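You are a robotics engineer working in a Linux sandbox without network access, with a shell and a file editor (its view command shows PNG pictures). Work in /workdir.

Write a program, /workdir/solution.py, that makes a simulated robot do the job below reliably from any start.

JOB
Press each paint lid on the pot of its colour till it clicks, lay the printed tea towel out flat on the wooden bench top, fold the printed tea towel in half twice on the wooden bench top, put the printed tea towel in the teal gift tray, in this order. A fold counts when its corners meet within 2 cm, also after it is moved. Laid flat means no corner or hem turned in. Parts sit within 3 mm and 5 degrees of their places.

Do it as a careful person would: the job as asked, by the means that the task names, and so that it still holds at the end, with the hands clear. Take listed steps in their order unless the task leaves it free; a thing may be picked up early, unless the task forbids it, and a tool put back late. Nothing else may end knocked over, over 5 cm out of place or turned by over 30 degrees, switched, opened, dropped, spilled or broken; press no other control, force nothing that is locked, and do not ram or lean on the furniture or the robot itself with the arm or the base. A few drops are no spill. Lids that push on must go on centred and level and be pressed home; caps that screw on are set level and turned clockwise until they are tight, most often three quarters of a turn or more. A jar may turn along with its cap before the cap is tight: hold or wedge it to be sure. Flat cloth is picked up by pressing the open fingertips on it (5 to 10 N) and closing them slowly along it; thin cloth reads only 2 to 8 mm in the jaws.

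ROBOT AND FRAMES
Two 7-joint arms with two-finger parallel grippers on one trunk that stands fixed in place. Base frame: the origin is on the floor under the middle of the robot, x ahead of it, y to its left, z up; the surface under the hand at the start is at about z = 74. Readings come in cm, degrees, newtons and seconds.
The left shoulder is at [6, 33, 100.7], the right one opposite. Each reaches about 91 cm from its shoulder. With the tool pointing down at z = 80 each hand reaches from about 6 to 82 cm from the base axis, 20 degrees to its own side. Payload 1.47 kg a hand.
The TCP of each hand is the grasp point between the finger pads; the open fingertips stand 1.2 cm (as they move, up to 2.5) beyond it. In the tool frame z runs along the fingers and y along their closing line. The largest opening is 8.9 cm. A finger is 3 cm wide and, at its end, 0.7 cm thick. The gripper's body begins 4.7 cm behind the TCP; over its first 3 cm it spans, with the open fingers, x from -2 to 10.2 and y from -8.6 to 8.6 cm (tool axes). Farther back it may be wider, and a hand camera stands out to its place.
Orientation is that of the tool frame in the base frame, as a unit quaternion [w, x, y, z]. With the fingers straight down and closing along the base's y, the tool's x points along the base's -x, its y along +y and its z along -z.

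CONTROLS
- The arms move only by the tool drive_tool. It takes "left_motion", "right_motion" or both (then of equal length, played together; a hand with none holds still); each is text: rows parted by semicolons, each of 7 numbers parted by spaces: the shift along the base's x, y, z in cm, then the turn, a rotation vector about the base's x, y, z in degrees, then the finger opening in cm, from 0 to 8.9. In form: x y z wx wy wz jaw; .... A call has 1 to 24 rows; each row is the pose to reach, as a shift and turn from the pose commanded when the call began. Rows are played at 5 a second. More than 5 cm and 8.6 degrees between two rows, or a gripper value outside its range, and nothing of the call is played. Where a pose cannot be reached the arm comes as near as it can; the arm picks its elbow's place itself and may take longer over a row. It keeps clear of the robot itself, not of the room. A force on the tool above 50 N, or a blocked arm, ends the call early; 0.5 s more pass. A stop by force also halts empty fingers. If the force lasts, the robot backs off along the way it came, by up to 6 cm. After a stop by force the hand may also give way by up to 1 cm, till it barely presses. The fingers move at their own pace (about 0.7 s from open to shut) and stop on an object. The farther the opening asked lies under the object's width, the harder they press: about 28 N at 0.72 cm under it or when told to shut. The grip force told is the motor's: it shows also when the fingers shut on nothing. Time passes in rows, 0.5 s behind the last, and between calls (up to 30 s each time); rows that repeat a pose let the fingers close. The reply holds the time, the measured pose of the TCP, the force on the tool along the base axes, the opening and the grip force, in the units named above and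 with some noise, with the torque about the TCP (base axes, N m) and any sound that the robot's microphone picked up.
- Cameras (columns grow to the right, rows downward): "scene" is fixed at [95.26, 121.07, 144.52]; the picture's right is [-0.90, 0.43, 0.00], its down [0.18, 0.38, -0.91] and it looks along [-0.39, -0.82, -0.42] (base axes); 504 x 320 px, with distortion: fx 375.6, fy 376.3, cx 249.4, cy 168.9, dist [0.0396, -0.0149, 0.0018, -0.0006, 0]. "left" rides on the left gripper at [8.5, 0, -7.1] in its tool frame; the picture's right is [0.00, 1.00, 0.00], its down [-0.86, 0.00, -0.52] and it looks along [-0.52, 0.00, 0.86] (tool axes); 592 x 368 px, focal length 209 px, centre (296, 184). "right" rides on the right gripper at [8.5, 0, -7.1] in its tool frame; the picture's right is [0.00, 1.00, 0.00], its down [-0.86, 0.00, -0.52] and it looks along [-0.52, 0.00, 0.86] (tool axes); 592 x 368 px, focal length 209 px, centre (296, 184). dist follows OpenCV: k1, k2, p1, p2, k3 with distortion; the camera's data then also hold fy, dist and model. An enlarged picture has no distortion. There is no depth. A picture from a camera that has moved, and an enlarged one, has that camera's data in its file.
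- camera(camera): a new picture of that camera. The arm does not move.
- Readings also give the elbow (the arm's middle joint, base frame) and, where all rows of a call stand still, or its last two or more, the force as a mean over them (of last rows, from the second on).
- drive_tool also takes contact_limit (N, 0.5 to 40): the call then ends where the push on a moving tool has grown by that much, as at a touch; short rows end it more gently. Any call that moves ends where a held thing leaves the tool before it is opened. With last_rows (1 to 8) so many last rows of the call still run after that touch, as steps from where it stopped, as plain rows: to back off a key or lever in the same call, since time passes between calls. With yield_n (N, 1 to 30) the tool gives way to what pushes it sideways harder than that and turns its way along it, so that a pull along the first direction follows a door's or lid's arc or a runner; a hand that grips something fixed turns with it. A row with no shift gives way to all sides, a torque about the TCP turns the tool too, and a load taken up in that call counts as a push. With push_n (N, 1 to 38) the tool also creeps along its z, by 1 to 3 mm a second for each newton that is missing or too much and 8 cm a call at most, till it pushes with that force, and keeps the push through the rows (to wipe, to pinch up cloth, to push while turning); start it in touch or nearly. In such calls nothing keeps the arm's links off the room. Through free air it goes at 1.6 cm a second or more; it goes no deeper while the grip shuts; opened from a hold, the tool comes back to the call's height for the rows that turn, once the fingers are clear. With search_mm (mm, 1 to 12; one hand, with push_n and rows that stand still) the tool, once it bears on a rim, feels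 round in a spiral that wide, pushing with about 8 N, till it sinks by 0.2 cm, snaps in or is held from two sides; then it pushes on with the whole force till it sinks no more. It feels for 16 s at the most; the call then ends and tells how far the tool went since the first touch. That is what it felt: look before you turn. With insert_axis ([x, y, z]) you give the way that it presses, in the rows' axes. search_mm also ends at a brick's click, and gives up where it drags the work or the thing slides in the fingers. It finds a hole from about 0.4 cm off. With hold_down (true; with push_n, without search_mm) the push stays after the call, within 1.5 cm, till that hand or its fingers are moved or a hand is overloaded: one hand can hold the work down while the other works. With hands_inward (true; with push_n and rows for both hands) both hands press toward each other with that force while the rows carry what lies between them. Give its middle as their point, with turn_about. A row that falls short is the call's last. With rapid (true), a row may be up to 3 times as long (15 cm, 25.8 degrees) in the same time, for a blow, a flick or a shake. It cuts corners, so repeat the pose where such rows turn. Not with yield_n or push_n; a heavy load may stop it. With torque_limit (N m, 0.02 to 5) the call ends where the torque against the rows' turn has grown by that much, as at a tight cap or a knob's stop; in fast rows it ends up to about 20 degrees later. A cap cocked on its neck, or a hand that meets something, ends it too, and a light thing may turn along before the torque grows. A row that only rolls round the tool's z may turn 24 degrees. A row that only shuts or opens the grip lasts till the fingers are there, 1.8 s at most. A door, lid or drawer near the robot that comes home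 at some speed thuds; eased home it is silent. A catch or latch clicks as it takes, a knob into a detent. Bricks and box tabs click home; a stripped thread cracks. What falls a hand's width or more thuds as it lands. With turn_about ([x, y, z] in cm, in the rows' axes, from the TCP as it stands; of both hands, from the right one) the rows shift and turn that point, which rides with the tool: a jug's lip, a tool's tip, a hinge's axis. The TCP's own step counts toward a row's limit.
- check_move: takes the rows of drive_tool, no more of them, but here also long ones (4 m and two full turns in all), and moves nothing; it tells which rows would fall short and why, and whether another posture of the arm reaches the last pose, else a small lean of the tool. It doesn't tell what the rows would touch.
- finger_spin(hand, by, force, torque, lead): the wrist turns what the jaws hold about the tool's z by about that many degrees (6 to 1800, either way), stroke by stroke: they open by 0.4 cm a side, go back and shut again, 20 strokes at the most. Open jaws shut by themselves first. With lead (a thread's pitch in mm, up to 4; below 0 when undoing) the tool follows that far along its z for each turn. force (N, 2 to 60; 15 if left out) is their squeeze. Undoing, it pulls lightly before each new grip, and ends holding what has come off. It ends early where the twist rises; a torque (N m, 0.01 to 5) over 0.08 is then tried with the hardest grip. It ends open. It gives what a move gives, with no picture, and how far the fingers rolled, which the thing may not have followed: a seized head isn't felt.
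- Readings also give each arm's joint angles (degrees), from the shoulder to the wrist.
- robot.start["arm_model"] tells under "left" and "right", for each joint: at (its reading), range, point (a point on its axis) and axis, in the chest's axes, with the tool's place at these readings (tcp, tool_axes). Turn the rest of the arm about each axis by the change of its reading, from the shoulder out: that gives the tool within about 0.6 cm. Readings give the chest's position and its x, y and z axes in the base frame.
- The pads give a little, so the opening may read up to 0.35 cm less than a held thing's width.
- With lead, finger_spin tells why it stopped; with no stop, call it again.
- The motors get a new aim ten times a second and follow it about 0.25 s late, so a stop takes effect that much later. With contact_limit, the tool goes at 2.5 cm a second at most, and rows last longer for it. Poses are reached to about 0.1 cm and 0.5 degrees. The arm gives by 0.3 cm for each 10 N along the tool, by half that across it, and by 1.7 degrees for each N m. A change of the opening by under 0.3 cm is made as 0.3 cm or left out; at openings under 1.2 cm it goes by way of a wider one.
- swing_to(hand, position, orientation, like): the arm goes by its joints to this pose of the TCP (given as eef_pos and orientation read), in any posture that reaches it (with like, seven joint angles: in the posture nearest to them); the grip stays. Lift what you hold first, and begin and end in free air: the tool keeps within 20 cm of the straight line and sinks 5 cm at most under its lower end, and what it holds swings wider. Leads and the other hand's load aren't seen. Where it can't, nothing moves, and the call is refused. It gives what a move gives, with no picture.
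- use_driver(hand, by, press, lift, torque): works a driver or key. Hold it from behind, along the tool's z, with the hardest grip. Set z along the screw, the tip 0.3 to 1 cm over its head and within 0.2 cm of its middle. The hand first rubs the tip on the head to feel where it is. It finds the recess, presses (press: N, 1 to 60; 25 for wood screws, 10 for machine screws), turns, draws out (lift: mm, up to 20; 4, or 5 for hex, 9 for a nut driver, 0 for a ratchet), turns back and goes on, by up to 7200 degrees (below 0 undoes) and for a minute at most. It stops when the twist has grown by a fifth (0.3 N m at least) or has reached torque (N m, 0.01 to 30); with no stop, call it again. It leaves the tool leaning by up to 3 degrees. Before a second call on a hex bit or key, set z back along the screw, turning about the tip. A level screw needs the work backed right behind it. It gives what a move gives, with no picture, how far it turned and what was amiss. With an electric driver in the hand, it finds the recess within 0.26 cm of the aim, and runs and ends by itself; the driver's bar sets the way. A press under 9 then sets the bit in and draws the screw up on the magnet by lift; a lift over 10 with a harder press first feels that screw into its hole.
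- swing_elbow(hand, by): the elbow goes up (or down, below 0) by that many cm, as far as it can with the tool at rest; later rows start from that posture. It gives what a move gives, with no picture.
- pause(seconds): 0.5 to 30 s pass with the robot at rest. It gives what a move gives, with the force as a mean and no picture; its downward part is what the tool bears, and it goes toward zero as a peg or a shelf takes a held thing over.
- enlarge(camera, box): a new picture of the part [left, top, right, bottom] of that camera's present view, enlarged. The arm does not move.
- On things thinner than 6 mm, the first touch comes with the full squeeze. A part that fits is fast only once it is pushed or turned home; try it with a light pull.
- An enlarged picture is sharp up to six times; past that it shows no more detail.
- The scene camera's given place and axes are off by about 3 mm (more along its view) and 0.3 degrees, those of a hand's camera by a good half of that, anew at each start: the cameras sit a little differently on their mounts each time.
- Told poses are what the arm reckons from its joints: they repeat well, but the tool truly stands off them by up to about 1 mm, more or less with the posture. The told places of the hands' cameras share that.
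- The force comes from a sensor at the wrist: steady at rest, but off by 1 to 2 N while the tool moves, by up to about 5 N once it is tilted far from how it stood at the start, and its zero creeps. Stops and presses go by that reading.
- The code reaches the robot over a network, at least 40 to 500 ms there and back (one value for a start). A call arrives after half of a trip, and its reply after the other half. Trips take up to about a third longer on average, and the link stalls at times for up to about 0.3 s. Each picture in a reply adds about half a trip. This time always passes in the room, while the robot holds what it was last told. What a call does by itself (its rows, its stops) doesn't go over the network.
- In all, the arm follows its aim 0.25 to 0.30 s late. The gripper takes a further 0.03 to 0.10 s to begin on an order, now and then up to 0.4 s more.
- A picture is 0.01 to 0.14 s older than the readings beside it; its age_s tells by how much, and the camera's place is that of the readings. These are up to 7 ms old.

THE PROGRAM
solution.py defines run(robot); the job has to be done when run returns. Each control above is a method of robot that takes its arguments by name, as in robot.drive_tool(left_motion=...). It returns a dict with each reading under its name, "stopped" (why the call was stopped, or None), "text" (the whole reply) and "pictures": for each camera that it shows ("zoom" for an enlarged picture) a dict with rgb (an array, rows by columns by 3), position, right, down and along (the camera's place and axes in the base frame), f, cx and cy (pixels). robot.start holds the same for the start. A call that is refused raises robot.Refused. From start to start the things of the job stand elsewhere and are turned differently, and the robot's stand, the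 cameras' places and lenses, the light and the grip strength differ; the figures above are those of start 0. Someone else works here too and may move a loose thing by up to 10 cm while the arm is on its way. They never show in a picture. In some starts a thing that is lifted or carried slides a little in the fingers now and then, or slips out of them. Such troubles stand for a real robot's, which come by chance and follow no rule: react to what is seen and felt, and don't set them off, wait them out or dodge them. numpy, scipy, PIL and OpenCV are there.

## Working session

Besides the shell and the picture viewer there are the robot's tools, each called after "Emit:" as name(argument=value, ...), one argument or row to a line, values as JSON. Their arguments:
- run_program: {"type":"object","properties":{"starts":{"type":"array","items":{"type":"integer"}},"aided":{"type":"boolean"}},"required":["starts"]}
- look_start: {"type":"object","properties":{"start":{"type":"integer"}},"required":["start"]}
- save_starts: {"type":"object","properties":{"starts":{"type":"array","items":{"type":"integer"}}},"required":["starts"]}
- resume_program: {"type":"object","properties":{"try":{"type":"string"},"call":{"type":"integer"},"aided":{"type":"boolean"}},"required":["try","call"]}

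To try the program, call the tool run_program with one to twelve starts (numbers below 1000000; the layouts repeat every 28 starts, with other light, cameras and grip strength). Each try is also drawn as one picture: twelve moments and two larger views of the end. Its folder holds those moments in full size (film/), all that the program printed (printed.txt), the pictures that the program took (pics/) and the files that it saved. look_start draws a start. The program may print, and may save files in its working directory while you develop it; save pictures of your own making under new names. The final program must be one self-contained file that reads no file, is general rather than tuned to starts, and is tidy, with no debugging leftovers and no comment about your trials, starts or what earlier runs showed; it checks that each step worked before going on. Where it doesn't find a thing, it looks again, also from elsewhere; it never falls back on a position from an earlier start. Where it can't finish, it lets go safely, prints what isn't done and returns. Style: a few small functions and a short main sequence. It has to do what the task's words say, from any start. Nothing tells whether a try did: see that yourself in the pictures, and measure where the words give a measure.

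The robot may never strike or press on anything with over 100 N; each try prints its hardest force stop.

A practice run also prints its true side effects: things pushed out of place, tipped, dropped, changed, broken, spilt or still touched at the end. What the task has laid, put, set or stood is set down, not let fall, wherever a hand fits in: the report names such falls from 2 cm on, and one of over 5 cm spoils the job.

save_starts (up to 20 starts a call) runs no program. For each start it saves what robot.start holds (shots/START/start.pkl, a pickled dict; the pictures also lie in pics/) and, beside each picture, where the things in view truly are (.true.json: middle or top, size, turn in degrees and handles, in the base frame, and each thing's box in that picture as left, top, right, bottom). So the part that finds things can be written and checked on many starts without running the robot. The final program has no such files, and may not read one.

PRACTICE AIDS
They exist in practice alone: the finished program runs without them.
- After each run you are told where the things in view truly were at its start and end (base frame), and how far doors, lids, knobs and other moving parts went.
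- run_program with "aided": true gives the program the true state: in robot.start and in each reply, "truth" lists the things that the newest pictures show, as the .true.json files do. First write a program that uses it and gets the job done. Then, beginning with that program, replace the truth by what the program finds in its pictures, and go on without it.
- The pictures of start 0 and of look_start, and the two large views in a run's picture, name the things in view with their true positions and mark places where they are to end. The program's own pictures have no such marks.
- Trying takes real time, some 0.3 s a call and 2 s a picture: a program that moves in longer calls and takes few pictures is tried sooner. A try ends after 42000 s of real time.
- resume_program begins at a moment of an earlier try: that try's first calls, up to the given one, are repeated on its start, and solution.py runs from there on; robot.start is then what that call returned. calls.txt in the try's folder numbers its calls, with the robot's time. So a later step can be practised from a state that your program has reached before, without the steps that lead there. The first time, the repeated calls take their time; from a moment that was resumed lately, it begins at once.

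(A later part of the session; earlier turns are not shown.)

```bash
cd /workdir && sed -n 1,300p src/cloth.py
```

```text
X, Y = np.eye(2)
FACING = {"left": 270.0, "right": 90.0}
CROSSWISE = {"left": 180.0, "right": 90.0}
BITES, GAP, HEM, INSET, LAYER = (3.0, 3.4, 3.8), 1.2, 2.1, 1.5, 0.13
LET_FALL = (1.3, 0, 0), (2, 0, 0), (2.7, 0, 0.1), (3.4, 0, 0.3), (3.4, 0, 0.8), (3.4, 0, 2), (3.4, 0, 3.2)
PAT_DOWN = (1.3, 0, 0), (2.3, 0, 0.5), (3.4, 0, 0.9), (3.4, 0, 0.9), (2.4, 1, 0.8), (1.4, 2, 0.2), (1.4, 2, 0), (1.4, 2, 1), (1.4, 2, 5.5)
LEAVE = (1.3, 0, 0), (2, 0, 0.3), (2, 0, 1.5), (2, 0, 3.2)
Bite = collections.namedtuple("Bite", "xy out yaw")
Edge = collections.namedtuple("Edge", "way side layers left right")
Grip = collections.namedtuple("Grip", "yaw inset depth skew", defaults=(3.0, 0))
LOOSE_EDGES = [Edge(way, -1, 1, Grip(270, inset), Grip(yaw, 2.5)) for way, yaw in ((90, 90), (22, 270)) for inset in (2.5, 4.5)]
SINGLE_EDGE = Edge(90, -1, 1, Grip(270, 1.9), Grip(90, 1.9))
DOUBLE_EDGE = Edge(0, -1, 2, Grip(270, 2.0, 2.0, 90), Grip(270, 2.3, 2.3))
FOURFOLD_EDGE = Edge(0, 1, 4, Grip(270, 2.3, 2.2, 90), Grip(270, 2.6, 3.0))
SPINE = Edge(0, -1, 4, Grip(270, 3.0, 1.5), Grip(270, 3.0, 1.5))


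def right_of(v):
    return vec(v[1], -v[0])


def way_of(ends):
    """The way from an edge's right end, which is given last, to its left one."""
    return unit(ends[0] - ends[1])


def raised(p, by):
    return p + vec(0, 0, by, 0, 0, 0)


def level_reach(hand, p, limit=63.8):
    """The pose, leaning as far as it takes to reach it, but so that both fingertips stay on one level."""
    way = toward(p[3]) * np.sign(toward(p[3]) @ (p[:2] - SHOULDER[hand][:2]))
    p = p.copy()
    for _ in range(15):
        if stretch(hand, p) > limit and way @ unit(p[:2] - SHOULDER[hand][:2]) > 0.3:
            p += vec(0, 0, 0.04, 0, *(2 * way))
    return reachable(hand, p, limit + 0.4)


def levelled(poses, limit=63.8):
    """The poses within reach; a right hand that stands before the left one leans along with it, so that the wrists keep apart."""
    leaning = {h: level_reach(h, p, limit) for h, p in poses.items()}
    if len(poses) == 2 and poses["left"][0] > poses["right"][0] + 8:
        leaning["right"] = level_reach("right", poses["right"] + leaning["left"] - poses["left"], limit)
    return leaning


def abreast(middle, height, span, yaws=FACING, across=Y):
    """Poses for both hands; across points from the right one to the left one."""
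    return {h: reachable(h, pose(middle + SIDE[h] * across * span / 2, TOP + height, yaws[h] + heading(across) - 90)) for h in HANDS}


def over(hand, xy, height, yaw=180.0):
    return {hand: reachable(hand, pose(xy, TOP + height, yaw))}


def apart(bot):
    return norm(bot.pose("left")[:3] - bot.pose("right")[:3])


def carry(bot, *stations, **options):
    """Takes the hands through the stations and makes sure that they got there."""
    stopped = bot.follow({h: [s[h] for s in stations] for h in stations[0]}, **options)["stopped"]
    if stopped or bot.misses(stations[-1]):
        raise Setback(stopped or "a hand fell short")


class Bench:
    """The bench's near edge, the tray, and the middle of the free lane to the right of it."""

    def __init__(self, bot):
        self.bot = bot
        for xy in ((48, 25), (40, 40), (55, 30), (45, 15)):
            self.post = over("left", xy, 42)
            carry(bot, self.post, jaw=OPEN)
            pic = bot.look("left")
            if self.find_tray(pic):
                break
        else:
            raise Setback("the tray is not to be seen")
        self.post = over("left", (48, max(25, self.tray[1] + 2)), 42)
        self.lane = np.clip(0, self.tray[1] - 45, self.tray[1] - 39)
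        scene = Scene(pic, TOP, ((10, self.lane - 5), (60, self.lane + 22)))
        self.edge = np.median(scene.xy[np.argmax(ndi.binary_opening(scene.wood, iterations=3) | scene.cloth, 0), 0, 0])
        self.area = vec(self.edge, self.lane - 27), vec(self.edge + 76, self.tray[1] + 24)

    def find_tray(self, *pics):
        """The tray is what shows teal both on the level of its rim and on that of its foot."""
        levels = [(Scene(pic, TOP), Scene(pic, TOP + TRAY_HEIGHT)) for pic in pics]
        teal = ndi.binary_opening(np.any([foot.teal & rim.teal for foot, rim in levels], 0), iterations=2)
        if not teal.any():
            return False
        middle, size, angle = cv2.minAreaRect(np.float32(levels[0][0].xy[largest(ndi.binary_dilation(teal, iterations=20), teal) & teal]))
        log("TRAYSEEN", vec(*middle), vec(*size), angle, TRUTH.get("towel tray", {}).get("top"), TRUTH.get("towel tray", {}).get("yaw"))
        if abs(np.sort(size) - TRAY_SIZE).max() > 2.5:
            return False
        self.tray, self.tray_way = vec(*middle), toward(nearest_turn(angle + 90 * (size[1] > size[0]), 90, 180))
        return True

    def free(self, xy, margin):
        """Whether these places keep that far from the bench's edge and the tray's walls."""
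        beyond_wall = (abs((xy - self.tray) @ np.array([right_of(self.tray_way), self.tray_way]).T) - TRAY_SIZE / 2).max(-1)
        return (abs(beyond_wall) > margin) & (xy > self.area[0] + margin - (2.5, 0)).all(-1)

    def has_room(self, bite, opening):
        middle, half = bite.xy + bite.out * opening / 2, toward(bite.yaw + 90) * (opening / 2 + 0.3)
        return self.free(np.linspace(middle - half, middle + half), 1.9).all()

    def see(self, hand, around=None, radius=9, height=0.2, plain=0.0):
        if around is None:
            return Scene(self.bot.look(hand), TOP + height, self.area)
        return Scene(self.bot.look(hand), TOP + height, (np.maximum(around - radius, self.area[0]), around + radius), 0.1 if radius < 15 else 0.2, plain)

    def overview(self):
        carry(self.bot, self.post | over("right", (self.edge + 27, self.lane - 6.5), 38, 90), jaw=OPEN)
        self.bot.relax("right")
        self.find_tray(self.bot.look("left"))
        return self.see("right")

    def close_view(self, xy):
        carry(self.bot, self.post | over("right", xy, 22), jaw=OPEN)
        self.find_tray(self.bot.look("left"))
        scene = self.see("right", height=0.5)
        log("FOLDED", vec(*cv2.minAreaRect(np.float32(scene.points()))[1]), scene.area(), TW())
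        return scene

    def ends_below(self, guesses, side, height, radius=9):
        """Each hand's close view of its end of an edge."""
        return np.array([self.see(h, guesses[i], radius, height, 0.01).ends(way_of(guesses), side)[i] for i, h in enumerate(HANDS)])


def above(bites, height):
    return levelled({h: pose(bite.xy, TOP + height, bite.yaw) for h, bite in bites.items()})


def finger_loads(bot, hand, unloaded, spread):
    """The sum of the forces on the two fingertips, and by how much the outer one bears more."""
    force, torque = np.split(bot.wrench(hand) - unloaded, 2)
    torque = 100 * torque - np.cross(TIP * pointing(bot.pose(hand)), force)
    return force[2], 2 * torque[:2] @ right_of(spread) / (spread @ spread)


def stroke(bot, bites, jaws, thickness, base, force, heights=(8, 3.5, 1.5), balanced=False):
    """One fingertip holds the cloth down at the bite, while the other one, farther out and that much lower, goes through these openings."""
    def touching(h, jaw):
        height = bases[h] + drops[h] * (1 - min(jaw, 3) / 6)
        return pose(bites[h].xy + bites[h].out * jaw / 2, TOP + height, bites[h].yaw, -bites[h].out * np.degrees(drops[h] / max(jaw, 3)))

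    def at(jaw):
        return {h: advance(touching(h, jaw) + leans[h], TIP - tip_length(jaw)) for h in bites}

    bases, drops = dict.fromkeys(bites, base + 0.05), dict.fromkeys(bites, thickness)
    hardest = {h: max((raised(touching(h, jaw), 2) for jaw in jaws), key=lambda p: stretch(h, p)) for h in bites}
    leans = {h: p - hardest[h] for h, p in levelled(hardest).items()}
    carry(bot, *({h: reachable(h, raised(p, z), 64.2) for h, p in at(jaws[0]).items()} for z in heights), jaw=jaws[0])
    unloaded, now = {h: bot.wrench(h) for h in bites}, at(jaws[0])
    carry(bot, now, step=0.4)
    for _ in range(6):
        loads = {h: finger_loads(bot, h, unloaded[h], bite.out * (jaws[0] + 0.7)) for h, bite in bites.items()}
        log("LOAD", *[vec(*loads[h], drops[h], bases[h]) for h in bites])
        if all(press > 0.6 * force - 2.7 and (not balanced or press - abs(excess - 1) > 0.55 * force) for press, excess in loads.values()):
            break
        for h, (press, excess) in loads.items():
            tilt = 0.12 * np.clip((1 - excess) / press, -1, 1) if balanced and press > 3 else 0
            drops[h] += tilt
            bases[h] += np.clip((press - force) / 18, -force / 25, 0.6) - tilt / 2
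        bot.play({h: [[*motion(now[h], p), jaws[0]]] for h, p in at(jaws[0]).items()})
        now = at(jaws[0])
    log("PRESS")
    if max(loads.values())[0] > 35:
        raise Setback("the fingers stand on something")
    bot.play({h: [[*motion(now[h], at(jaw)[h]), jaw] for jaw in jaws] for h in bites})


def pinch(bot, bench, bites, opening, thickness, base=0.0, force=7):
    """Ploughs the cloth up against the inner fingertip and lifts it. Returns whether the fingers hold any."""
    if not all(bench.has_room(bite, opening) for bite in bites.values()):
        raise Setback("no room for the fingers")
    stroke(bot, bites, (*np.arange(opening, 1.3, -0.5), 0), thickness, base, force)
    bot.follow({h: [p] for h, p in above(bites, 2.7 + thickness).items()}, step=1.5)
    return all(0.15 < bot.width(h) < 2.5 for h in bites)


def release(bot, outs, steps):
    """Opens outward only, so that the hem between the fingers falls that way; steps give opening, advance and rise."""
    rows = {}
    for h, out in outs.items():
        way, back = rotation(bot.pose(h)).apply([[0, 1, 0], [0, 0, -1]])
        way, back = way * np.sign(way[:2] @ out), back if back[0] < 0 else vec(0, 0, 1)
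        rows[h] = [[*(way * jaw / 2 + vec(*out, 0) * ahead + back * max(rise, -way[2] * jaw)), 0, 0, 0, jaw] for jaw, ahead, rise in steps]
    bot.play(rows)


def grip_spots(bench, scene, hand):
    points = scene.xy[ndi.distance_transform_edt(scene.cloth) * scene.cell > 2.6]
    return points[bench.free(points, 5.2) & (abs(norm(points - SHOULDER[hand][:2]) - 49) < 29) & (SIDE[hand] * (points[:, 1] - bench.lane) > -20)]


def take_anywhere(bot, bench, scene, hand, away_from):
    """Pinches the top layer as far from that point as the hand can."""
    spots = grip_spots(bench, scene, hand)
    if not len(spots):
        raise Setback("the towel is out of reach")
    spot = spots[np.argmax(norm(spots - away_from))]
    yaw = heading(spot - SHOULDER[hand][:2]) + 180
    if stretch(hand, pose(spot, TOP + 3)) < 63.8:
        yaw = nearest_turn(heading(spot - away_from) + 90, 180, 180)
    out = toward(nearest_turn(yaw + 90, heading(spot - scene.points().mean(0)), 180))
    for opening, *touch in ((4.0, 0, 0.3, 7), (6.0, 0.25, 0, 12)):
        if pinch(bot, bench, {hand: Bite(spot - out * opening / 2, out, yaw)}, opening, *touch):
            return
    raise Setback("the fingers did not get the towel")


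def take_corner(bot, bench, hand, corner, depth, yaw):
    bite = Bite(corner.xy + corner.short * INSET + corner.long * depth, -corner.long, nearest_turn(heading(corner.short), yaw, 180))
    held = bench.has_room(bite, depth + GAP) and pinch(bot, bench, {hand: bite}, depth + GAP, LAYER)
    zoom(bot, [hand], "corner")
    return held


def drop_end(bot, hand):
    carry(bot, over(hand, bot.pose(hand), 2.5, bot.pose(hand)[3]), step=3)
    bot.play({hand: [[0, 0, rise, 0, 0, 0, 3.5] for rise in (0, 3, 7)]})


def fetch(bot, bench):
    """The left hand brings the towel into the lane. Returns the right hand's view of it and where it was let go."""
    for offset in (8, -12, 24):
        carry(bot, over("left", bench.tray + (15, offset), 30, 270) | over("right", (bench.edge + 22, bench.lane - 32), 30, 90))
        scene = bench.see("left", height=2)
        if len(grip_spots(bench, scene, "left")):
            break
    take_anywhere(bot, bench, scene, "left", scene.points().mean(0) + (10, 10))
    end = vec(bench.edge + 50, bench.lane + 22)
    carry(bot, over("left", bot.pose("left")[:2] - (4, 4), 36), over("left", (bench.edge + 5, bench.lane + 2), 46))
    carry(bot, over("left", end, 8), step=3.5)
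    drop_end(bot, "left")
    carry(bot, bench.post | over("right", (bench.edge + 20, bench.lane + 3), 23, 90), jaw=OPEN)
    bot.relax("right")
    scene = bench.see("right")
    log("FETCHED", TW())
    return scene, end


def trail(bot, bench, scene, away_from):
    """The right hand drags the towel up over the bench's edge, so that a corner comes last. Returns how far it went."""
    start, end = vec(bench.edge - 5, min(bench.lane + 10, 0)), vec(bench.edge + 57, bench.lane - 13)
    take_anywhere(bot, bench, scene, "right", away_from)
    carry(bot, over("right", bot.pose("right"), 15), over("right", (bench.edge + 13, bench.lane), 50), over("right", start, 58))
    carry(bot, over("right", start, 44), over("right", (start + end) / 2, 20), over("right", end, 8), over("right", end - (17, 9), 17), step=4.2)
    bot.relax("right")
    return start, end


def take_tip(bot, bench, start, end):
    """The left hand takes the trailing corner, if that is far enough from the right one. Returns how far."""
    for depth in BITES:
        carry(bot, over("left", start + (17, 0), 23, 270), jaw=OPEN)
        scene = bench.see("left", start + (17, -7), 22)
        if scene.area() < 10:
            return 0
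        tip = scene.farthest(start - end)
        inward = unit(scene.points()[norm(scene.points() - tip) < 8].mean(0) - tip)
        seen = [c for c in scene.corners() if norm(c.xy - tip) < 4]
        log("TIP", depth, norm(tip - end), [(np.round(c.xy, 1).tolist(), round(c.flaw, 2)) for c in scene.corners(1)], bot.width("right"), DIST(bot.pose("right")), DIST(vec(*tip, TOP)))
        if norm(tip - end) < 42:
            return 0
        if take_corner(bot, bench, "left", seen[0] if seen else Corner(tip - right_of(inward) * INSET, inward, right_of(inward), 1), depth, 240):
            return norm(tip - end)
    return 0


def take_diagonal(bot, bench, scene):
    """Returns a span that the hands can spread to."""
    scene, end = (scene, scene.points().mean(0)) if len(grip_spots(bench, scene, "right")) else fetch(bot, bench)
    for _ in range(4):
        start, end = trail(bot, bench, scene, end)
        length = take_tip(bot, bench, start, end)
        if length:
            return min(length - 2.5, 44)
        carry(bot, bench.post | over("right", end - (10, 0), 6), jaw={"left": OPEN})
        drop_end(bot, "right")
        scene = bench.overview()
    raise Setback("no two opposite corners found")


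def lay_diagonal(bot, bench, span):
    """Laid down by its diagonal the towel shows its other corners. The right hand lets go."""
    near = vec(max(bench.edge + 6, 29), bench.lane + 20 - span / 2)
    carry(bot, abreast(near + (20, 0), 39, span, CROSSWISE), abreast(near + (36, 0), 37, span, CROSSWISE))
    carry(bot, *(abreast(near + (x, 0), z, span, CROSSWISE) for x, z in ((20, 20), (6, 7), (0, 4.5))), step=4)
    bot.play({"right": [[0, 0, rise, 0, 0, 0, 3.5] for rise in (0, 3, 7)]})


def find_ear(bot, bench):
    """The corner next to the one in the left hand, if it lies open."""
```

```bash
cd /workdir && sed -n 300,573p src/cloth.py; cat src/e9.py; cat src/devcloth.py
```

```text
    """The corner next to the one in the left hand, if it lies open."""
    hold = bot.pose("left")[:2]
    carry(bot, over("right", hold + (24, -19), 24, 90), jaw=OPEN)
    scene = bench.see("right", hold + (28, -12), 22)
    points = scene.points()
    ear = points[np.argmax(points @ toward(25) - 3 * (norm(points - hold) - SHORT).clip(0))]
    short = unit(hold - ear)
    log("EARS", ear, norm(hold - ear), [(np.round(c.xy, 1).tolist(), round(c.flaw, 2), round(heading(c.short) - heading(short))) for c in scene.corners(1)], DIST(bot.pose("left")), DIST(vec(*ear, TOP)))
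    seen = [c for c in scene.corners() if norm(c.xy - ear) < 6 and c.short @ short > 0.6]
    if norm(ear - hold) > 23 - 2 * bool(seen):
        return seen[0] if seen else Corner(ear, -right_of(short), short, 1)


def take_ear(bot, bench, span):
    """The right hand changes from the diagonal to the short edge."""
    for again in (False, True):
        if again:
            take_anywhere(bot, bench, bench.see("right"), "right", bot.pose("left")[:2])
        lay_diagonal(bot, bench, max(apart(bot), span - 3) if again else span)
        for depth in BITES:
            ear = find_ear(bot, bench)
            if not ear:
                break
            if take_corner(bot, bench, "right", ear, depth, 160):
                return
    raise Setback("the fingers did not get the corner")


def pull_taut(bot, bench, yaws, limit):
    """Returns the span at which the held edge is taut, and how it twists the left hand."""
    middle, span = vec(bench.edge + 14, bench.lane + 2), np.clip(apart(bot), 23, 26)
    carry(bot, abreast(middle, 27, span, yaws))
    slack, twist = bot.force("left")[1], bot.state["left_ft_torque"][2]
    while span < limit and slack - bot.force("left")[1] < 4:
        span += 2.5 if span < 27 else 1.2
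        carry(bot, abreast(middle, 27, span, yaws))
    log("NOTE U%.1f/%.1f/%.2f" % (span, slack - bot.force("left")[1], bot.state["left_ft_torque"][2] - twist))
    return min(span, limit, SHORT - 2 * INSET), bot.state["left_ft_torque"][2] - twist


class Hold:
    """The way both hands hold an edge of the towel, and where they have to be for any other place of it."""

    def __init__(self, edge, ends, deeper=0.0):
        self.edge, self.ends, self.deeper = edge, ends, deeper
        self.length = norm(ends[0] - ends[1])
        self.bites = self.bites_for(ends.mean(0), way_of(ends), edge.side)
        self.opening = max(toward(grip.skew) @ (grip.depth, grip.inset) for grip in edge[-2:]) + deeper + GAP

    def bites_for(self, middle, across, side):
        """Side is 1 or -1 for an edge that lies facing to the right or left of its way, and 0 for one that the towel hangs from."""
        bites, turn = {}, nearest_turn(heading(across), self.edge.way) - 90
        for h, grip in zip(HANDS, self.edge[-2:]):
            ways = np.array([side * right_of(across), SIDE[h] * across])
            out = toward(grip.skew) @ ways
            xy = middle + (-grip.depth, self.length / 2 - grip.inset) @ ways - out * self.deeper
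            bites[h] = Bite(xy, out, grip.yaw + turn + side * SIDE[h] * grip.skew)
        return bites

    def poses(self, middle, across, side, height):
        return {h: reachable(h, pose(bite.xy, TOP + height, bite.yaw), 62.2) for h, bite in self.bites_for(middle, across, side).items()}

    def lifted(self, back, height, flat=1):
        across = way_of(self.ends)
        return self.poses(self.ends.mean(0) - self.edge.side * right_of(across) * back, across, self.edge.side * flat, height)

    def possible(self, bench):
        return (way_of(self.ends) @ toward(self.edge.way) > 0.85 and 15.5 < norm(self.bites["left"].xy - self.bites["right"].xy) < SHORT
                and all(bench.has_room(bite, self.opening) and 22.5 < norm(bite.xy - SHOULDER[h][:2]) < 77 for h, bite in self.bites.items()))


def close_on(bot, bench, hold):
    """Returns whether all layers came up with the fingers."""
    thickness, force = {1: (LAYER, 7), 2: (0.21, 13), 4: (0.42, V.get('force', 13))}[hold.edge.layers]
    stroke(bot, hold.bites, (*np.arange(hold.opening, 1.3, -0.5), 0), thickness, 0, force, (5.5, 3, 1.5), hold.edge.layers > 1)
    if hold.edge.layers == 1:
        carry(bot, above(hold.bites, 2.8), step=1.5)
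        return min(map(bot.width, HANDS)) > 0.15
    far = np.argmax(hold.ends[:, 0])
    zoom(bot, [HANDS[far]], "shut")
    log("SHUT", bot.pose(HANDS[far])[:3], TW())
    if hold.edge == V["spine"]:
        carry(bot, hold.lifted(0, 2.5), hold.lifted(0, 6.5), step=2)
        return bot.width("left") > 0.29 and bot.width("right") > 0.15
    carry(bot, hold.lifted(0, 2.5), hold.lifted(7, 6.5, 0.45 if hold.edge.layers == 2 else 1), step=2)
    behind = bench.see(HANDS[far], hold.ends[far], 12).cover(hold.ends[far] - 2 * X, 4)
    log("BEHIND", behind)
    return min(map(bot.width, HANDS)) > 0.15 and behind < 0.06


def take_edge(bot, bench, scene, edge):
    """Lifts all layers of the edge by its two ends."""
    hold = Hold(edge, scene.ends(scene.axis(toward(edge.way)), edge.side))
    for deeper in (0, 0.4, 0.8):
        carry(bot, above(hold.bites, 10), jaw=OPEN)
        hold = Hold(edge, bench.ends_below(hold.ends, edge.side, 0.4 if edge.layers == 1 else 1.1), deeper)
        log("ENDS", edge.layers, deeper, *hold.ends, TW())
        if not hold.possible(bench):
            raise Setback("the edge is out of shape")
        held = close_on(bot, bench, hold)
        zoom(bot, HANDS, "edge")
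        log("HELD", held, *[bot.width(h) for h in HANDS], *[bot.pose(h)[:3] for h in HANDS], TW())
        if held:
            return hold
        carry(bot, hold.lifted(-0.3, 2), hold.lifted(-0.5, 0.3 + 0.1 * edge.layers), step=1.5)
        release(bot, {h: bite.out for h, bite in hold.bites.items()}, LET_FALL)
    raise Setback("the fingers did not get the whole edge")


def set_down(bot, goal, out):
    carry(bot, *({h: p + vec(*(-back * out), rise, 0, 0, 0) for h, p in goal.items()} for back, rise in ((2, 3), (0, 1.2), (0, 0.4), (0, 0))), step=2.5)


def comb_out(bot, bench, yaws, span):
    """Hangs the towel in front of the bench, draws it up over the edge and lays it down at full length."""
    length, tail = LONG - HEM, vec(max(bench.edge + 4, 27), bench.lane)
    too_far = norm(tail + (LONG, span / 2) - SHOULDER["left"][:2]) - 80
    tail[1] += np.clip(too_far, 0, 2)
    way = toward(np.clip(1.5 * (too_far - 4), 0, 4.5))
    grip = span, yaws, -right_of(way)
    front, end = tail - way * (tail[0] - bench.edge + 5), tail + way * length
    carry(bot, abreast(front + (15, 2), 30, span - 1, {h: (bot.pose(h)[3] + yaws[h]) / 2 for h in HANDS}), abreast(front, LONG + 2, *grip))
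    carry(bot, *(abreast(xy, z, *grip) for xy, z in ((front, LONG - 10), (front + 31 * way, 7), (end - 6 * way, 4))), step=3.8)
    set_down(bot, {h: p - vec(*(2.7 * way), 0, 0, 0, 0) for h, p in abreast(end + 2.7 * way, 0.85, *grip).items()}, way)
    release(bot, dict.fromkeys(HANDS, way), PAT_DOWN)
    log("COMBED", tail, TW())


def loose_edge(bench, scene):
    """A short edge that the hands can take, with an end that the print shows to be a corner."""
    for edge in LOOSE_EDGES if scene.area() > 0.62 * LONG * SHORT else ():
        across = scene.axis(toward(edge.way))
        ends = scene.ends(across)
        known = any(norm(c.xy - end) < 3 and abs(c.short @ across) > 0.8 for c in scene.corners(0.6) for end in ends)
        if known and Hold(edge, ends).possible(bench):
            return edge


def spread(bot, bench, scene, edge):
    """Combs the towel out by this loose edge, or else by a short edge that is first found in the heap."""
    if edge:
        take_edge(bot, bench, scene, edge)
        yaws = {"left": edge.left.yaw, "right": edge.right.yaw}
        comb_out(bot, bench, yaws, pull_taut(bot, bench, yaws, SHORT - edge.left.inset - edge.right.inset)[0])
    else:
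        take_ear(bot, bench, take_diagonal(bot, bench, scene))
        span, twist = pull_taut(bot, bench, CROSSWISE, SHORT - 2)
        comb_out(bot, bench, FACING | {"left": 90 if twist < 0 and span > 25 else 270}, span)


def flatten(bot, bench):
    passes = 0
    for turn in range(14):
        scene = bench.overview()
        edge = passes < 3 and loose_edge(bench, scene)
        log("VIEW_flat", turn, scene.lies_flat(), edge and edge.way, scene.cloth.sum() * 0.04 / 1680, TW(), [(np.round(c.xy, 1).tolist(), round(c.flaw, 2)) for c in scene.corners(1)])
        if passes and scene.lies_flat() and Hold(SINGLE_EDGE, scene.ends(scene.axis(Y))).possible(bench):
            return scene
        LATE(bot)
        passes = passes + 1 if edge else 0
        try:
            spread(bot, bench, scene, edge)
        except Setback as trouble:
            log("SETBACK", trouble, [f.name for f in _tb.extract_tb(trouble.__traceback__)][1:])
            let_go(bot, bench)
            passes *= 3
    raise Setback("the towel does not lie flat")


def lay_edge(bot, hold, middle, across, side, height, steps, iron=False):
    bites = hold.bites_for(middle, across, side)
    set_down(bot, hold.poses(middle, across, side, height), side * right_of(across))
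    zoom(bot, HANDS, "down")
    log("DOWN", *[bot.pose(h)[:3] for h in HANDS], TW())
    release(bot, {h: bite.out for h, bite in bites.items()}, steps)
    zoom(bot, HANDS, "loose")
    log("LOOSE", TW())
    if iron:
        stroke(bot, {h: b._replace(xy=b.xy - 2.8 * b.out) for h, b in bites.items()}, np.arange(1.3, 6, 0.5), -0.12, height - 0.35, 7, (4, 1.5))
    carry(bot, hold.poses(middle, across, side, 5), hold.poses(middle, across, side, 10))
    bot.look("left"); bot.look("right")
    log("LAID", TW())


def turn_over(bot, bench, scene, edge, low, high, arc, level):
    """Lifts the edge toward the opposite one, whose middle is first drawn within these bounds. Returns the hold and the ends of the lower half."""
    ends = scene.ends(scene.axis(toward(edge.way)), -edge.side)
    across, hold = way_of(ends), take_edge(bot, bench, scene, edge)
    ends += ends.mean(0).clip(low, high) - ends.mean(0)
    carry(bot, *(hold.poses(ends.mean(0) - right_of(across) * back, across, side, height) for back, height, side in arc), step=2.8)
    ends = bench.ends_below(ends, 1, level, 8.5)
    log("TAILS", *ends, norm(ends[0] - ends[1]) - hold.length, TW())
    if abs(norm(ends[0] - ends[1]) - hold.length) > 3:
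        raise Setback("the lower half is out of shape")
    return hold, ends


def fold_along(bot, bench, scene):
    """Turns the near half over onto the far one."""
    arc = (29, 26, 0), (22, 20.5, 0), (14, 13, 0)
    hold, ends = turn_over(bot, bench, scene, SINGLE_EDGE, None, (max(bench.edge + 28, 55), bench.tray[1] - 40), arc, 0.4)
    ends += np.outer(V["beyond1"], right_of(way_of(ends)))
    middle, across = ends.mean(0), way_of(ends)
    carry(bot, hold.poses(middle - right_of(across) * 6, across, 1, 7), step=2.8)
    lay_edge(bot, hold, middle, across, 1, 0.95, PAT_DOWN)
    return bench.close_view(middle - X * LONG / 4)


def fold_across(bot, bench, scene):
    """Turns the left half over onto the right one."""
    arc = (25, 13, 0), (16, 12, 0), (10, 9, 0.4), (6, 7, 0.7)
    hold, ends = turn_over(bot, bench, scene, V["double"], (0, min(-12, bench.tray[1] - 38)), None, arc, 1.1)
    across = way_of(ends)
    middle = ends[0] + across * (V["along2"] - hold.length / 2) + right_of(across) * V["beyond2"]
    lay_edge(bot, hold, middle, across, 1, 0.88, LET_FALL, V["iron"])
    return bench.close_view(middle + Y * SHORT / 4)


def put_in_tray(bot, bench, scene):
    """Lifts the folded towel by its last fold and draws it into the tray over the far wall."""
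    hold, across = take_edge(bot, bench, scene, V["spine"]), bench.tray_way
    start, angle, far = hold.ends.mean(0), heading(way_of(hold.ends)), right_of(across)
    way = (0, 0, 11), (0, 0.05, 17), (0.1, 0.3, 21), (0.5, 0.7, 22), (1, 1, 22)
    carry(bot, *(hold.poses(start + (bench.tray + 11.5 * far - start) * gone, toward(angle + (90 - angle) * turned), -1, z) for gone, turned, z in way), step=3.5)
    bot.look("scene"); bot.look("left"); bot.look("right"); log("HUNG", TW())
    descent = (11.5, 17.5), (6, 16), (1.5, 12.5), (-2, 8), (-4.5, 5.5)
    carry(bot, *(hold.poses(bench.tray + far * ahead, across, -1, z) for ahead, z in descent), step=2)
    lay_edge(bot, hold, bench.tray - 8.2 * far, across, -1, 1.1, LEAVE)


def let_go(bot, bench):
    """Lays down in the lane whatever the hands still hold, and lifts them clear."""
    for h in HANDS:
        bot.relax(h)
    holding = [h for h in HANDS if bot.jaw[h] == 0 and bot.width(h) > 0.08]
    if holding and max(bot.pose(h)[2] for h in holding) > TOP + 8:
        middle = np.mean([bot.pose(h)[:2] for h in HANDS], 0)
        spread = {h: (bot.pose(h)[:2] - middle) * min(1, 45 / apart(bot)) for h in HANDS}
        bot.follow({h: [reachable(h, pose(vec(bench.edge + ahead, bench.lane + 3) + spread[h], TOP + height, bot.pose(h)[3]))
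                        for ahead, height in ((16, 42), (36, 25), (36, 5))] for h in HANDS})
    bot.fingers(HANDS, 4)
    for h in sorted(HANDS, key=lambda h: -bot.pose(h)[0]):
        clear = raised(bot.pose(h), max(0, TOP + 14 - bot.pose(h)[2]))
        bot.go(h, *(reachable(h, clear + vec(0, SIDE[h] * aside, 0, 0, 0, 0)) for aside in (0, 10)))


V.update(double=DOUBLE_EDGE, spine=SPINE, iron=True)


def pack_towel(bot, bench, scene=None):
    scene = scene or flatten(bot, bench)
    finish(bot, bench, fold_along(bot, bench, scene))


def practise(bot, bench, scene):
    hold = Hold(FOURFOLD_EDGE, scene.ends(scene.axis(X), 1))
    carry(bot, above(hold.bites, 10), jaw=OPEN)
    hold = Hold(FOURFOLD_EDGE, bench.ends_below(hold.ends, 1, 1.1))
    log("ENDS", 4, 0, *hold.ends, TW())
    held = close_on(bot, bench, hold)
    zoom(bot, HANDS, "edge")
    log("HELD", held, *[bot.width(h) for h in HANDS], *[bot.pose(h)[:3] for h in HANDS], TW())
    lay_edge(bot, hold, hold.ends.mean(0), way_of(hold.ends), 1, 0.75, LET_FALL, True)
    return bench.close_view(hold.ends.mean(0) + Y * SHORT / 4)


def finish(bot, bench, scene):
    scene = fold_across(bot, bench, scene)
    if not V["iron"]:
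        scene = practise(bot, bench, scene)
    V["force"] = 8
    put_in_tray(bot, bench, scene)
    carry(bot, over("left", bench.tray + (0, 2), 22, 270) | over("right", (bench.edge + 20, bench.lane - 5), 24), jaw=OPEN)
    bot.look("left"); log("END", TW())

STARTS = [365, 368, 371, 377, 384, 388, 389, 391, 393, 396, 399, 405]

def main(robot):
    bot = Bot(Spy(robot))
    k = STARTS.index(START) if START in STARTS else 0
    d = (1.2, 1.8)[k % 2]
    V.update(spine=Edge(0, -1, 4, Grip(270, 3.0, d), Grip(270, 3.0, d)), iron=k % 3 == 0)
    V.update(double=Edge(0, -1, 2, Grip(270, (1.8, 2.2)[k // 2 % 2], 2.0, 90), Grip(270, 2.3, (2.0, 2.5)[k // 4 % 2])))
    log("VARIANT", V)
    bench = Bench(bot)
    log("BENCH", bench.edge, bench.lane, TRUTH["wooden bench top"]["top"][0] - 40)
    try:
        pack_towel(bot, bench)
    except Setback as trouble:
        log("SETBACK", trouble, [f.name for f in _tb.extract_tb(trouble.__traceback__)][2:])
        let_go(bot, bench)


def run(robot):
    try:
        main(robot)
    except Exception:
        log(_tb.format_exc())


V = {"beyond1": (-0.3, 0.5), "beyond2": 0.1, "along2": 0.4}


def TW():
    t = TRUTH.get("printed tea towel", {})
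    if "own_corners" not in t:
        return ""
    c = np.array(t["own_corners"])
    return "TW " + " ".join("(%.1f %.1f %.1f)" % (p[0], p[1], p[2] - 74) for p in c) + " xy %.1f xyz %.1f open %s top %.1f" % (
        norm((c[:, None] - c)[..., :2]).max(), norm(c[:, None] - c).max(), t.get("lies_open"), t["top_z"] - 74)


def DIST(p):
    return norm(np.array(TRUTH.get("printed tea towel", {}).get("own_corners", [[0, 0, 0]])) - p[:3]).round(1)


def zoom(bot, hands, tag):
    for h in hands:
        bot.look(h, (166, 130, 426, 292))
    log("Z_" + tag, *[bot.width(h) for h in hands])


def GOOD_ENOUGH(turn):
    return turn >= 3 and TRUTH.get("printed tea towel", {}).get("lies_open", 0) >= 0.93


def LATE(bot):
    if _time.time() - getattr(bot.robot, "t0", 1e18) > CAP[0] - 1500:
        raise TimeoutError("late")
```

```bash
cd /workdir && cat src/base.py src/geom.py src/dev.py
```

```text
import collections
import contextlib
import itertools

import cv2
import numpy as np
from scipy import ndimage as ndi
from scipy.spatial.transform import Rotation as Rot

HANDS = ("left", "right")
OTHER = {"left": "right", "right": "left"}
SIDE = {"left": 1.0, "right": -1.0}
SHOULDER = {"left": np.array([6.0, 33.0, 100.7]), "right": np.array([6.0, -33.0, 100.7])}
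OPEN = 8.9
TOP = 74.0
TIP = 2.45
STRAIGHT = 23.0
DOWN = Rot.from_matrix(np.diag([-1.0, 1.0, -1.0]))


def vec(*a):
    return np.array(a, float)


def norm(v):
    return np.linalg.norm(v, axis=-1)


def unit(v):
    return v / max(norm(v), 1e-9)


def heading(v):
    return np.degrees(np.arctan2(v[1], v[0]))


def toward(angle):
    return vec(np.cos(np.radians(angle)), np.sin(np.radians(angle)))


def nearest_turn(angle, near, period=360):
    return near + (angle - near + period / 2) % period - period / 2


def tip_length(jaw):
    """How far the fingertips stand beyond the TCP at this opening."""
    return np.sqrt(5.5 ** 2 - (jaw / 2 - 0.9) ** 2) - 3.0


def pose(xy, z, yaw=180.0, lean=(0.0, 0.0)):
    """Fingertip place, turn about the tool and the lean of the fingers (degrees toward base x and y)."""
    return vec(xy[0], xy[1], z, yaw, lean[0], lean[1])


def rotation(p):
    return Rot.from_rotvec([p[5], -p[4], 0], degrees=True) * Rot.from_euler("z", p[3], degrees=True) * DOWN


def pointing(p):
    tilt = np.radians(norm(p[4:]))
    return vec(*(unit(p[4:]) * np.sin(tilt)), -np.cos(tilt))


def advance(p, distance):
    return p + vec(*(distance * pointing(p)), 0, 0, 0)


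def tcp(p):
    return advance(p, -TIP)[:3]


def stretch(hand, p):
    """Distance from shoulder to wrist; the straight arm spans 64.9 cm."""
    z = pointing(p)
    v = p[:3] - (24.7 + TIP) * z - SHOULDER[hand]
    return np.hypot(v @ z, norm(v - (v @ z) * z) - 7.6)


def reachable(hand, p, limit=62.5):
    """The pose, leaning toward or away from the shoulder as far as it takes to reach it."""
    p = p.copy()
    out = p[:2] - SHOULDER[hand][:2]
    p[4:] -= unit(out) * max(0, 19 - norm(out) - 0.5 * (p[2] - TOP)) / 0.3
    for _ in range(40):
        if stretch(hand, p) > limit:
            p[4:] += 2 * unit(out)
    return p


def motion(a, b):
    """Shift of the TCP and rotation vector that lead from one pose to another."""
    return vec(*(tcp(b) - tcp(a)), *(rotation(b) * rotation(a).inv()).as_rotvec(degrees=True))


def subdivided(paths, step, turn):
    """The hands' paths in equally many short steps."""
    dense = {h: path[:1] for h, path in paths.items()}
    for legs in zip(*(zip(path, path[1:]) for path in paths.values())):
        n = int(max(max(norm(b[:3] - a[:3]) / step, norm(tcp(b) - tcp(a)) / 4.7, norm(b[3:] - a[3:]) / turn) for a, b in legs)) + 1
        while max(norm(motion(p, p + (b - a) / n)[3:]) for a, b in legs for p in (a, b - (b - a) / n)) > turn + 0.4:
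            n += 1
        for h, (a, b) in zip(paths, legs):
            dense[h] += list(np.linspace(a, b, n + 1)[1:])
    return dense


class Setback(Exception):
    """A step did not work; the scene has to be looked at again."""


class Bot:
    def __init__(self, robot):
        self.robot = robot
        self.state = robot.start
        self.jaw = {h: min(OPEN, robot.start[h + "_width"]) if robot.start[h + "_finger_force"] < 3 else 0.0 for h in HANDS}

    def pose(self, h):
        w, x, y, z = self.state[h + "_orientation"]
        turn = Rot.from_quat([x, y, z, w])
        z = turn.apply([0, 0, 1])
        lean = unit(z[:2]) * np.degrees(np.arccos(np.clip(-z[2], -1, 1)))
        ahead = (Rot.from_rotvec([lean[1], -lean[0], 0], degrees=True).inv() * turn).apply([-1, 0, 0])
        tip = vec(*self.state[h + "_eef_pos"]) + TIP * z
        wound = 180 + SIDE[h] * self.state[h + "_joint angles"][6] + heading(tip - SHOULDER[h])
        return pose(tip, tip[2], nearest_turn(heading(ahead), wound), lean)

    def force(self, h):
        return vec(*self.state[h + "_wrist_force"])

    def wrench(self, h):
        return vec(*self.force(h), *self.state[h + "_ft_torque"])

    def width(self, h):
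        return self.state[h + "_width"]

    def heard(self, *sounds):
        return any(s in line for line in self.state["text"].splitlines() if line.startswith("heard") for s in sounds)

    def play(self, rows, **options):
        text = {h + "_motion": "; ".join(" ".join("%.3f" % v for v in r) for r in rs) for h, rs in rows.items()}
        self.state = self.robot.drive_tool(**text, **options)
        self.jaw.update({h: rs[-1][6] for h, rs in rows.items()})
        return self.state

    def follow(self, paths, jaw=None, step=4.5, turn=8.0, **options):
        """Moves the hands together through their lists of poses, and goes on where an elbow was only late in making way."""
        ahead = subdivided({h: [self.pose(h), *path] for h, path in paths.items()}, step, turn)
        jaws = self.jaw | (jaw if isinstance(jaw, dict) else {} if jaw is None else dict.fromkeys(paths, jaw))
        delays = 0
        while len(next(iter(ahead.values()))) > 1:
            if self.play({h: [[*motion(ps[0], p), jaws[h]] for p in ps[1:25]] for h, ps in ahead.items()}, **options)["stopped"]:
                break
            if not self.misses({h: ps[:25][-1] for h, ps in ahead.items()}):
                ahead = {h: ps[24:] for h, ps in ahead.items()}
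            elif "meet the other arm" in self.state["text"] and delays < 3:
                done = np.argmin(sum(norm(np.array(ps[:-1][:24])[:, :3] - self.pose(h)[:3]) for h, ps in ahead.items()))
                ahead = subdivided({h: [self.pose(h), *ps[done + 1:]] for h, ps in ahead.items()}, step, turn)
                delays += 1
            else:
                break
        return self.state

    def misses(self, poses):
        return any(norm(self.pose(h)[:3] - p[:3]) > 2.5 for h, p in poses.items())

    def go(self, h, *poses, **kw):
        return self.follow({h: poses}, **kw)

    def settle(self, h, goal):
        for _ in range(4):
            if norm(self.pose(h)[:2] - goal[:2]) > 0.04:
                self.go(h, goal)

    def shift(self, h, by, **kw):
        return self.go(h, self.pose(h) + vec(*by, 0, 0, 0), **kw)

    def fingers(self, hands, *jaws, **options):
        return self.play({h: [[0, 0, 0, 0, 0, 0, j] for j in jaws] for h in hands}, **options)

    def relax(self, h):
        """Brings the elbow up; in free air also back, if it has bent through the straight posture or wound round the shoulder."""
        joints = vec(*self.state[h + "_joint angles"])
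        like = joints + max(0, STRAIGHT - joints[3]) * vec(0, -1.1, 0, 2, 0, -0.9, 0)
        if abs(joints[2]) > 100:
            like[:3] = joints[0] + joints[2], like[1] * np.cos(np.radians(joints[2])), 0
        with contextlib.suppress(self.robot.Refused):
            if any(like != joints) and self.pose(h)[2] > TOP + 7:
                log("RELAX", h, joints)
                self.state = self.robot.swing_to(hand=h, position=self.state[h + "_eef_pos"], orientation=self.state[h + "_orientation"], like=like.tolist())
        with contextlib.suppress(self.robot.Refused):
            self.state = self.robot.swing_elbow(hand=h, by=15)

    def look(self, cam, box=None):
        if box is None:
            return self.robot.camera(camera=cam)["pictures"][cam]
        return self.robot.enlarge(camera=cam, box=[int(round(b)) for b in box])["pictures"]["zoom"]


def project(pic, points):
    d = np.asarray(points, float) - pic["position"]
    depth = np.maximum(d @ pic["along"], 1e-3)
    return np.stack([pic["cx"] + pic["f"] * (d @ pic["right"]) / depth,
                     pic["cy"] + pic["f"] * (d @ pic["down"]) / depth], -1) - 0.5


def locate(pic, pixels, z):
    """Where the rays of these pixels meet the level plane at height z."""
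    px = np.asarray(pixels, float) + 0.5
    ray = (pic["along"] + (px[..., :1] - pic["cx"]) / pic["f"] * pic["right"]
           + (px[..., 1:] - pic["cy"]) / pic["f"] * pic["down"])
    return pic["position"] + ray * (z - pic["position"][2]) / np.minimum(ray[..., 2:], -1e-3)


def sample(image, pixels):
    px = np.float32(pixels)
    return cv2.remap(image, px[..., 0], px[..., 1], cv2.INTER_LINEAR)


def lab(rgb):
    return cv2.cvtColor(np.float32(rgb) / 255, cv2.COLOR_RGB2Lab)


class Plan:
    """A picture redrawn as seen from above on the level z; rows run along x, columns along y."""

    def __init__(self, pic, z, low, high, cell):
        self.low, self.cell = np.asarray(low, float), cell
        x, y = np.meshgrid(*(np.arange(a, b, cell) for a, b in zip(low, high)), indexing="ij")
        self.xy = np.dstack([x, y])
        px = project(pic, np.dstack([x, y, np.full(x.shape, z)]))
        self.rgb = sample(np.float32(pic["rgb"]), px)
        self.seen = sample(np.ones(pic["rgb"].shape[:2], np.float32), px) > 0.99

    def around(self, image, radius):
        """The image's values at this distance from each cell, in 16 directions."""
        shifts = [toward(a) * radius / self.cell for a in np.arange(16) * 22.5]
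        return np.array([cv2.warpAffine(image, np.float32([[1, 0, -v], [0, 1, -u]]), image.shape[1::-1]) for u, v in shifts])

    def peaks(self, score, least, apart):
        """Cells where the score peaks, the best one last."""
        top = (score == ndi.maximum_filter(score, int(2 * apart / self.cell))) & (score > least)
        return sorted(zip(*np.nonzero(top)), key=lambda i: score[i])


def maximise(score, guess, spread, rounds=12, count=300):
    """Cross-entropy search; score rates a whole array of candidates at once."""
    random = np.random.default_rng(0)
    best, cover = np.asarray(guess, float), np.diag(np.square(spread, dtype=float))
    for _ in range(rounds):
        tries = np.vstack([best, random.multivariate_normal(best, cover, count)])
        elite = tries[np.argsort(-score(tries))[:count // 8]]
        cover = 0.3 * cover + 0.7 * np.cov(elite.T)
        best = elite[0]
    return best


import os as _os, time as _time, json as _json, traceback as _tb
try:
    START = int(_os.getcwd().split("start")[-1].split("_")[0])
except ValueError:
    START = -1
TRUTH = {}
CAP = [4800]


def log(*a):
    a = [np.round(x, 2).tolist() if isinstance(x, (np.ndarray, float, np.floating)) else x for x in a]
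    if START < 0:
        print(*a)
        return
    with open("log.txt", "a") as f:
        print(*a, file=f)


class Spy:
    """Logs every call."""
    def __init__(self, robot):
        self._r = robot
        self.start = robot.start
        self.n = 0
        self.k = 0
        self.t0 = _time.time()
        TRUTH.update({t["name"]: t for t in robot.start.get("truth", [])})
        self.Refused = robot.Refused

    def __getattr__(self, name):
        f = getattr(self._r, name)

        def call(**kw):
            if _time.time() - self.t0 > CAP[0]:
                raise TimeoutError("cap")
            try:
                rep = f(**kw)
            except Exception as e:
                log("EXC", name, kw, repr(e))
                raise
            self.n += 1
            TRUTH.update({t["name"]: t for t in rep.get("truth", [])})
            head = "#%d [%.0f]" % (self.n, _time.time() - self.t0)
            if name in ("camera", "enlarge"):
                tw = {t["name"]: t for t in rep.get("truth", [])}.get("printed tea towel", {})
                log(head, "PIC", self.k, *kw.values(), tw.get("own_corners", ""), tw.get("lies_open", ""), tw.get("top_z", ""))
                if "truth" in rep:
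                    _json.dump(rep["truth"], open("truth%03d.json" % self.k, "w"))
                self.k += 1
            elif "time_s" in rep:
                b = Bot.__new__(Bot); b.state = rep
                hs = [h for h in HANDS if h + "_motion" in kw or kw.get("hand") == h]
                known = ("eef_pos", "orientation", "wrist_force", "ft_torque", "width", "finger_force", "joint angles", "elbow", "mean force", "joints allow")
                extra = [l for l in rep["text"].split("\n") if not l.startswith(("chest", "time_s", "stopped")) and not any(k in l.split(":")[0] for k in known)]
                log(head, "t=%.1f" % rep["time_s"], "" if name == "drive_tool" else name,
                    *["%s n=%d %s F%s w%.2f j7=%d |" % (h[0], kw.get(h + "_motion", "").count(";") + 1, np.round(b.pose(h), 2).tolist(), b.force(h).tolist(), b.width(h), rep[h + "_joint angles"][6]) for h in hs],
                    {k: v for k, v in kw.items() if "motion" not in k} or "", (rep["stopped"] or "")[:160], extra or "")
            return rep
        return call
```

```bash
cd /workdir && cat tmp/v1.py; echo ------; cat tmp/v2.py; echo -----; cat tools/mv.py; echo ----; cat tools/f2.py; cat tools/mk.sh; nproc; df -h /workdir | tail -1
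```

```text
import sys; sys.path.insert(0,'/workdir/tools')
from mv import *
ims=[]
for d,key,off,nth,z,area,cell in [('384','SETBACK',-1,0,75.1,((54,-20),(72,-3)),.1),('384','SETBACK',0,0,75.1,((30,-22),(48,-4)),.1),('388','FOLDED',0,1,74.5,((22,-36),(98,52)),.2)]:
    f=picbefore(f'/workdir/runs/038_start{d}',key,off,nth); pic=loadpic(f)
    print(G['wood_colour'](pic))
    S=G['Scene'](pic,z,area,cell,0.01); r,g,b=G['shades'](S.rgb)
    print(S.area(),S.wood.mean(),np.percentile(b,[5,25,50,75,95]).round(2),np.percentile(r-b,[5,25,50,75,95]).round(2))
    ims.append(cv2.resize(draw(f,z,area,cell=cell),(440,440)))
    ims.append(cv2.resize(cv2.imread(f),(440,440)))
mont(ims,4,'/workdir/tmp/a.png',['']*6,1)
------
import sys; sys.path.insert(0,'/workdir/tools')
from mv import *
from scipy import ndimage as ndi
def regions(f,cell=0.3):
    T=truth_of(f); tw=T.get('printed tea towel')
    if not tw or tw['top_z']>78 or 'wooden bench top' not in T or 'corners' not in tw: return
    pic=loadpic(f); bx,by,_=T['wooden bench top']['top']
    P=G['Plan'](pic,74.2,(bx-39,by-24),(bx+38,by+22),cell)
    m=np.zeros(P.seen.shape,np.uint8); c=np.array(tw['corners'])[:,:2]
    cv2.fillPoly(m,[np.int32((c-P.low)/cell)[:,::-1].copy()],1)
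    r,g,b=G['shades'](P.rgb); ok=P.seen&(r>4.0)
    return pic,P,ok&(ndi.distance_transform_edt(m)*cell>1.5),ok&(ndi.distance_transform_edt(1-m)*cell>4)
if __name__=='__main__':
  for d in sorted(glob.glob('/workdir/runs/038_start*')):
    for cam in ('left','right'):
        rows=[]
        for f in sorted(glob.glob(d+f'/pics/*_{cam}.png'))[1:]:
            R=regions(f)
            if not R: continue
            pic,P,cl,wd=R
            if cl.sum()<300 or wd.sum()<300: continue
            r,g,b=G['shades'](P.rgb); w,bl=G['wood_colour'](pic)
            rows.append([np.median((r-b)[wd]),np.median((r-g)[wd]),np.median(b[wd]),np.median((r-b)[cl]),np.median((r-g)[cl]),np.median(b[cl])-np.median(b[wd]),w-np.median((r-b)[wd]),bl-np.median(b[wd])])
        a=np.array(rows)
        print(d[-3:],cam[0],len(a),' | '.join('%5.2f %5.2f %5.2f'%tuple(np.percentile(a[:,i],[0,50,100])) for i in range(8)))
-----
# mv.py RUN start:KEY[:off[:nth]],... cols scale [z] [x0 y0 x1 y1]: plan views with masks, corners, truth
import sys; sys.path.insert(0,'/workdir/tools')
from stage import *
G=src('base','geom','dev','clothsee')
def edge_of(d):
    for l in open(d+'/log.txt'):
        if l.startswith('BENCH'): return float(l.split()[3])
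    return 22.3
def truth_of(f):
    d=os.path.dirname(os.path.dirname(f))
    ps=[p for p in sorted(glob.glob(d+'/pics/*.png')) if not os.path.basename(p).startswith('000')]
    t=d+'/truth%03d.json'%ps.index(f)
    return {x['name']:x for x in json.load(open(t))} if os.path.exists(t) else {}
def draw(f,z=74.2,area=((12,-55),(100,45)),edge=None,cell=0.2):
    d=os.path.dirname(os.path.dirname(f))
    pic=loadpic(f); S=G['Scene'](pic,z,((max(area[0][0],edge or edge_of(d)),area[0][1]),area[1]),cell)
    im=np.uint8(S.rgb[:,:,::-1]).copy()
    P=lambda xy:tuple(int(round(v)) for v in ((np.array(xy[:2])-S.low)/S.cell)[::-1])
    cs,_=cv2.findContours(np.uint8(S.cloth),cv2.RETR_LIST,cv2.CHAIN_APPROX_NONE); cv2.drawContours(im,cs,-1,(0,255,0),1)
    try:
        for c in S.corners(1):
            col=(0,0,255) if c.flaw<.25 else (0,160,255)
            cv2.line(im,P(c.xy),P(c.xy+c.long*6),col,1); cv2.line(im,P(c.xy),P(c.xy+c.short*3),col,1)
    except Exception as e: print(e)
    for c in truth_of(f).get('printed tea towel',{}).get('own_corners',[]): cv2.circle(im,P(c),3,(255,0,255),1)
    return im[::-1,::-1].copy()
if __name__=='__main__':
    run,keys,cols,scale=sys.argv[1:5]
    z=float(sys.argv[5]) if len(sys.argv)>5 else 74.2
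    area=((12,-55),(100,45)) if len(sys.argv)<7 else np.array(list(map(float,sys.argv[6:10]))).reshape(2,2)
    ims=[];lab=[]
    for k in keys.split(','):
        a=k.split(':'); d=f'/workdir/runs/{run}_start{a[0]}' if run!='-' else glob.glob(f'/workdir/runs/{a[0]}_*')[0]
        f=picbefore(d,a[1],*map(int,a[2:]))
        if f: ims.append(draw(f,z,area)); lab.append(k)
    mont(ims,int(cols),'/workdir/tmp/a.png',lab,float(scale))
----
# f2.py RUN.. : fold-1 offsets (B-T, outward positive) and fold-2 corners by layer
import sys,re,glob,numpy as np
def tw(l): return np.array([list(map(float,t.split())) for t in re.findall(r'\(([-\d. ]+)\)',l.split('TW')[1].split('xy')[0])])
def f(v): return '('+' '.join('%4.1f'%x for x in v)+')'
for run in sys.argv[1:]:
    for d in sorted(glob.glob(f'/workdir/runs/{run}_start*'),key=lambda d:int(d.split('start')[1])):
        L=open(d+'/log.txt').read().split('\n')
        var=[l for l in L if l.startswith('VARIANT')]
        flat=[i for i,l in enumerate(L) if l.startswith('VIEW_flat')]
        if not flat: continue
        c=tw(L[flat[-1]]); m=c.mean(0)
        # L1 far right, L2 near right, L3 near left, L4 far left
        o=[int(np.argmax((c-m)[:,:2]@v)) for v in ((1,-1),(-1,-1),(-1,1),(1,1))]
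        out=[d.split('/')[-1], 'z'+f(c[o,2])]
        n=0
        for l in L[flat[-1]:]:
            if l.startswith('HELD'): out.append('%s%s/%s'%(l.split()[1][0],*l.split()[2:4]))
            if l.startswith(('LOOSE','END ')) and 'TW (' in l:
                c=tw(l)[o]; n+=1
                if n==1: out.append('F1 R'+f((c[0]-c[1])[:2]*(1,-1))+' L'+f((c[3]-c[2])[:2])+' z'+f(c[:,2]))
                elif n==2:
                    r=c-np.r_[c[:,:2].mean(0),0]; r[:,1]*=-1
                    out.append('\n      F2 '+' '.join(f(p) for p in r)+' xy %.1f 3d %.1f'%(np.linalg.norm((c[:,None]-c)[...,:2],axis=-1).max(),np.linalg.norm(c[:,None]-c,axis=-1).max()))
        if n>=1:
            g=re.findall(r'Grip\(yaw=\d+, inset=([\d.]+), depth=([\d.]+), skew=(\d+)',var[0])[:2] if var else ''
            print(*out,g)
#!/bin/sh
cd /workdir/src && cat base.py geom.py dev.py lidsee.py lids.py clothsee.py devcloth.py cloth.py $1.py > ../solution.py
2
/dev/vda        252G  2.2G   80G   3% /
```

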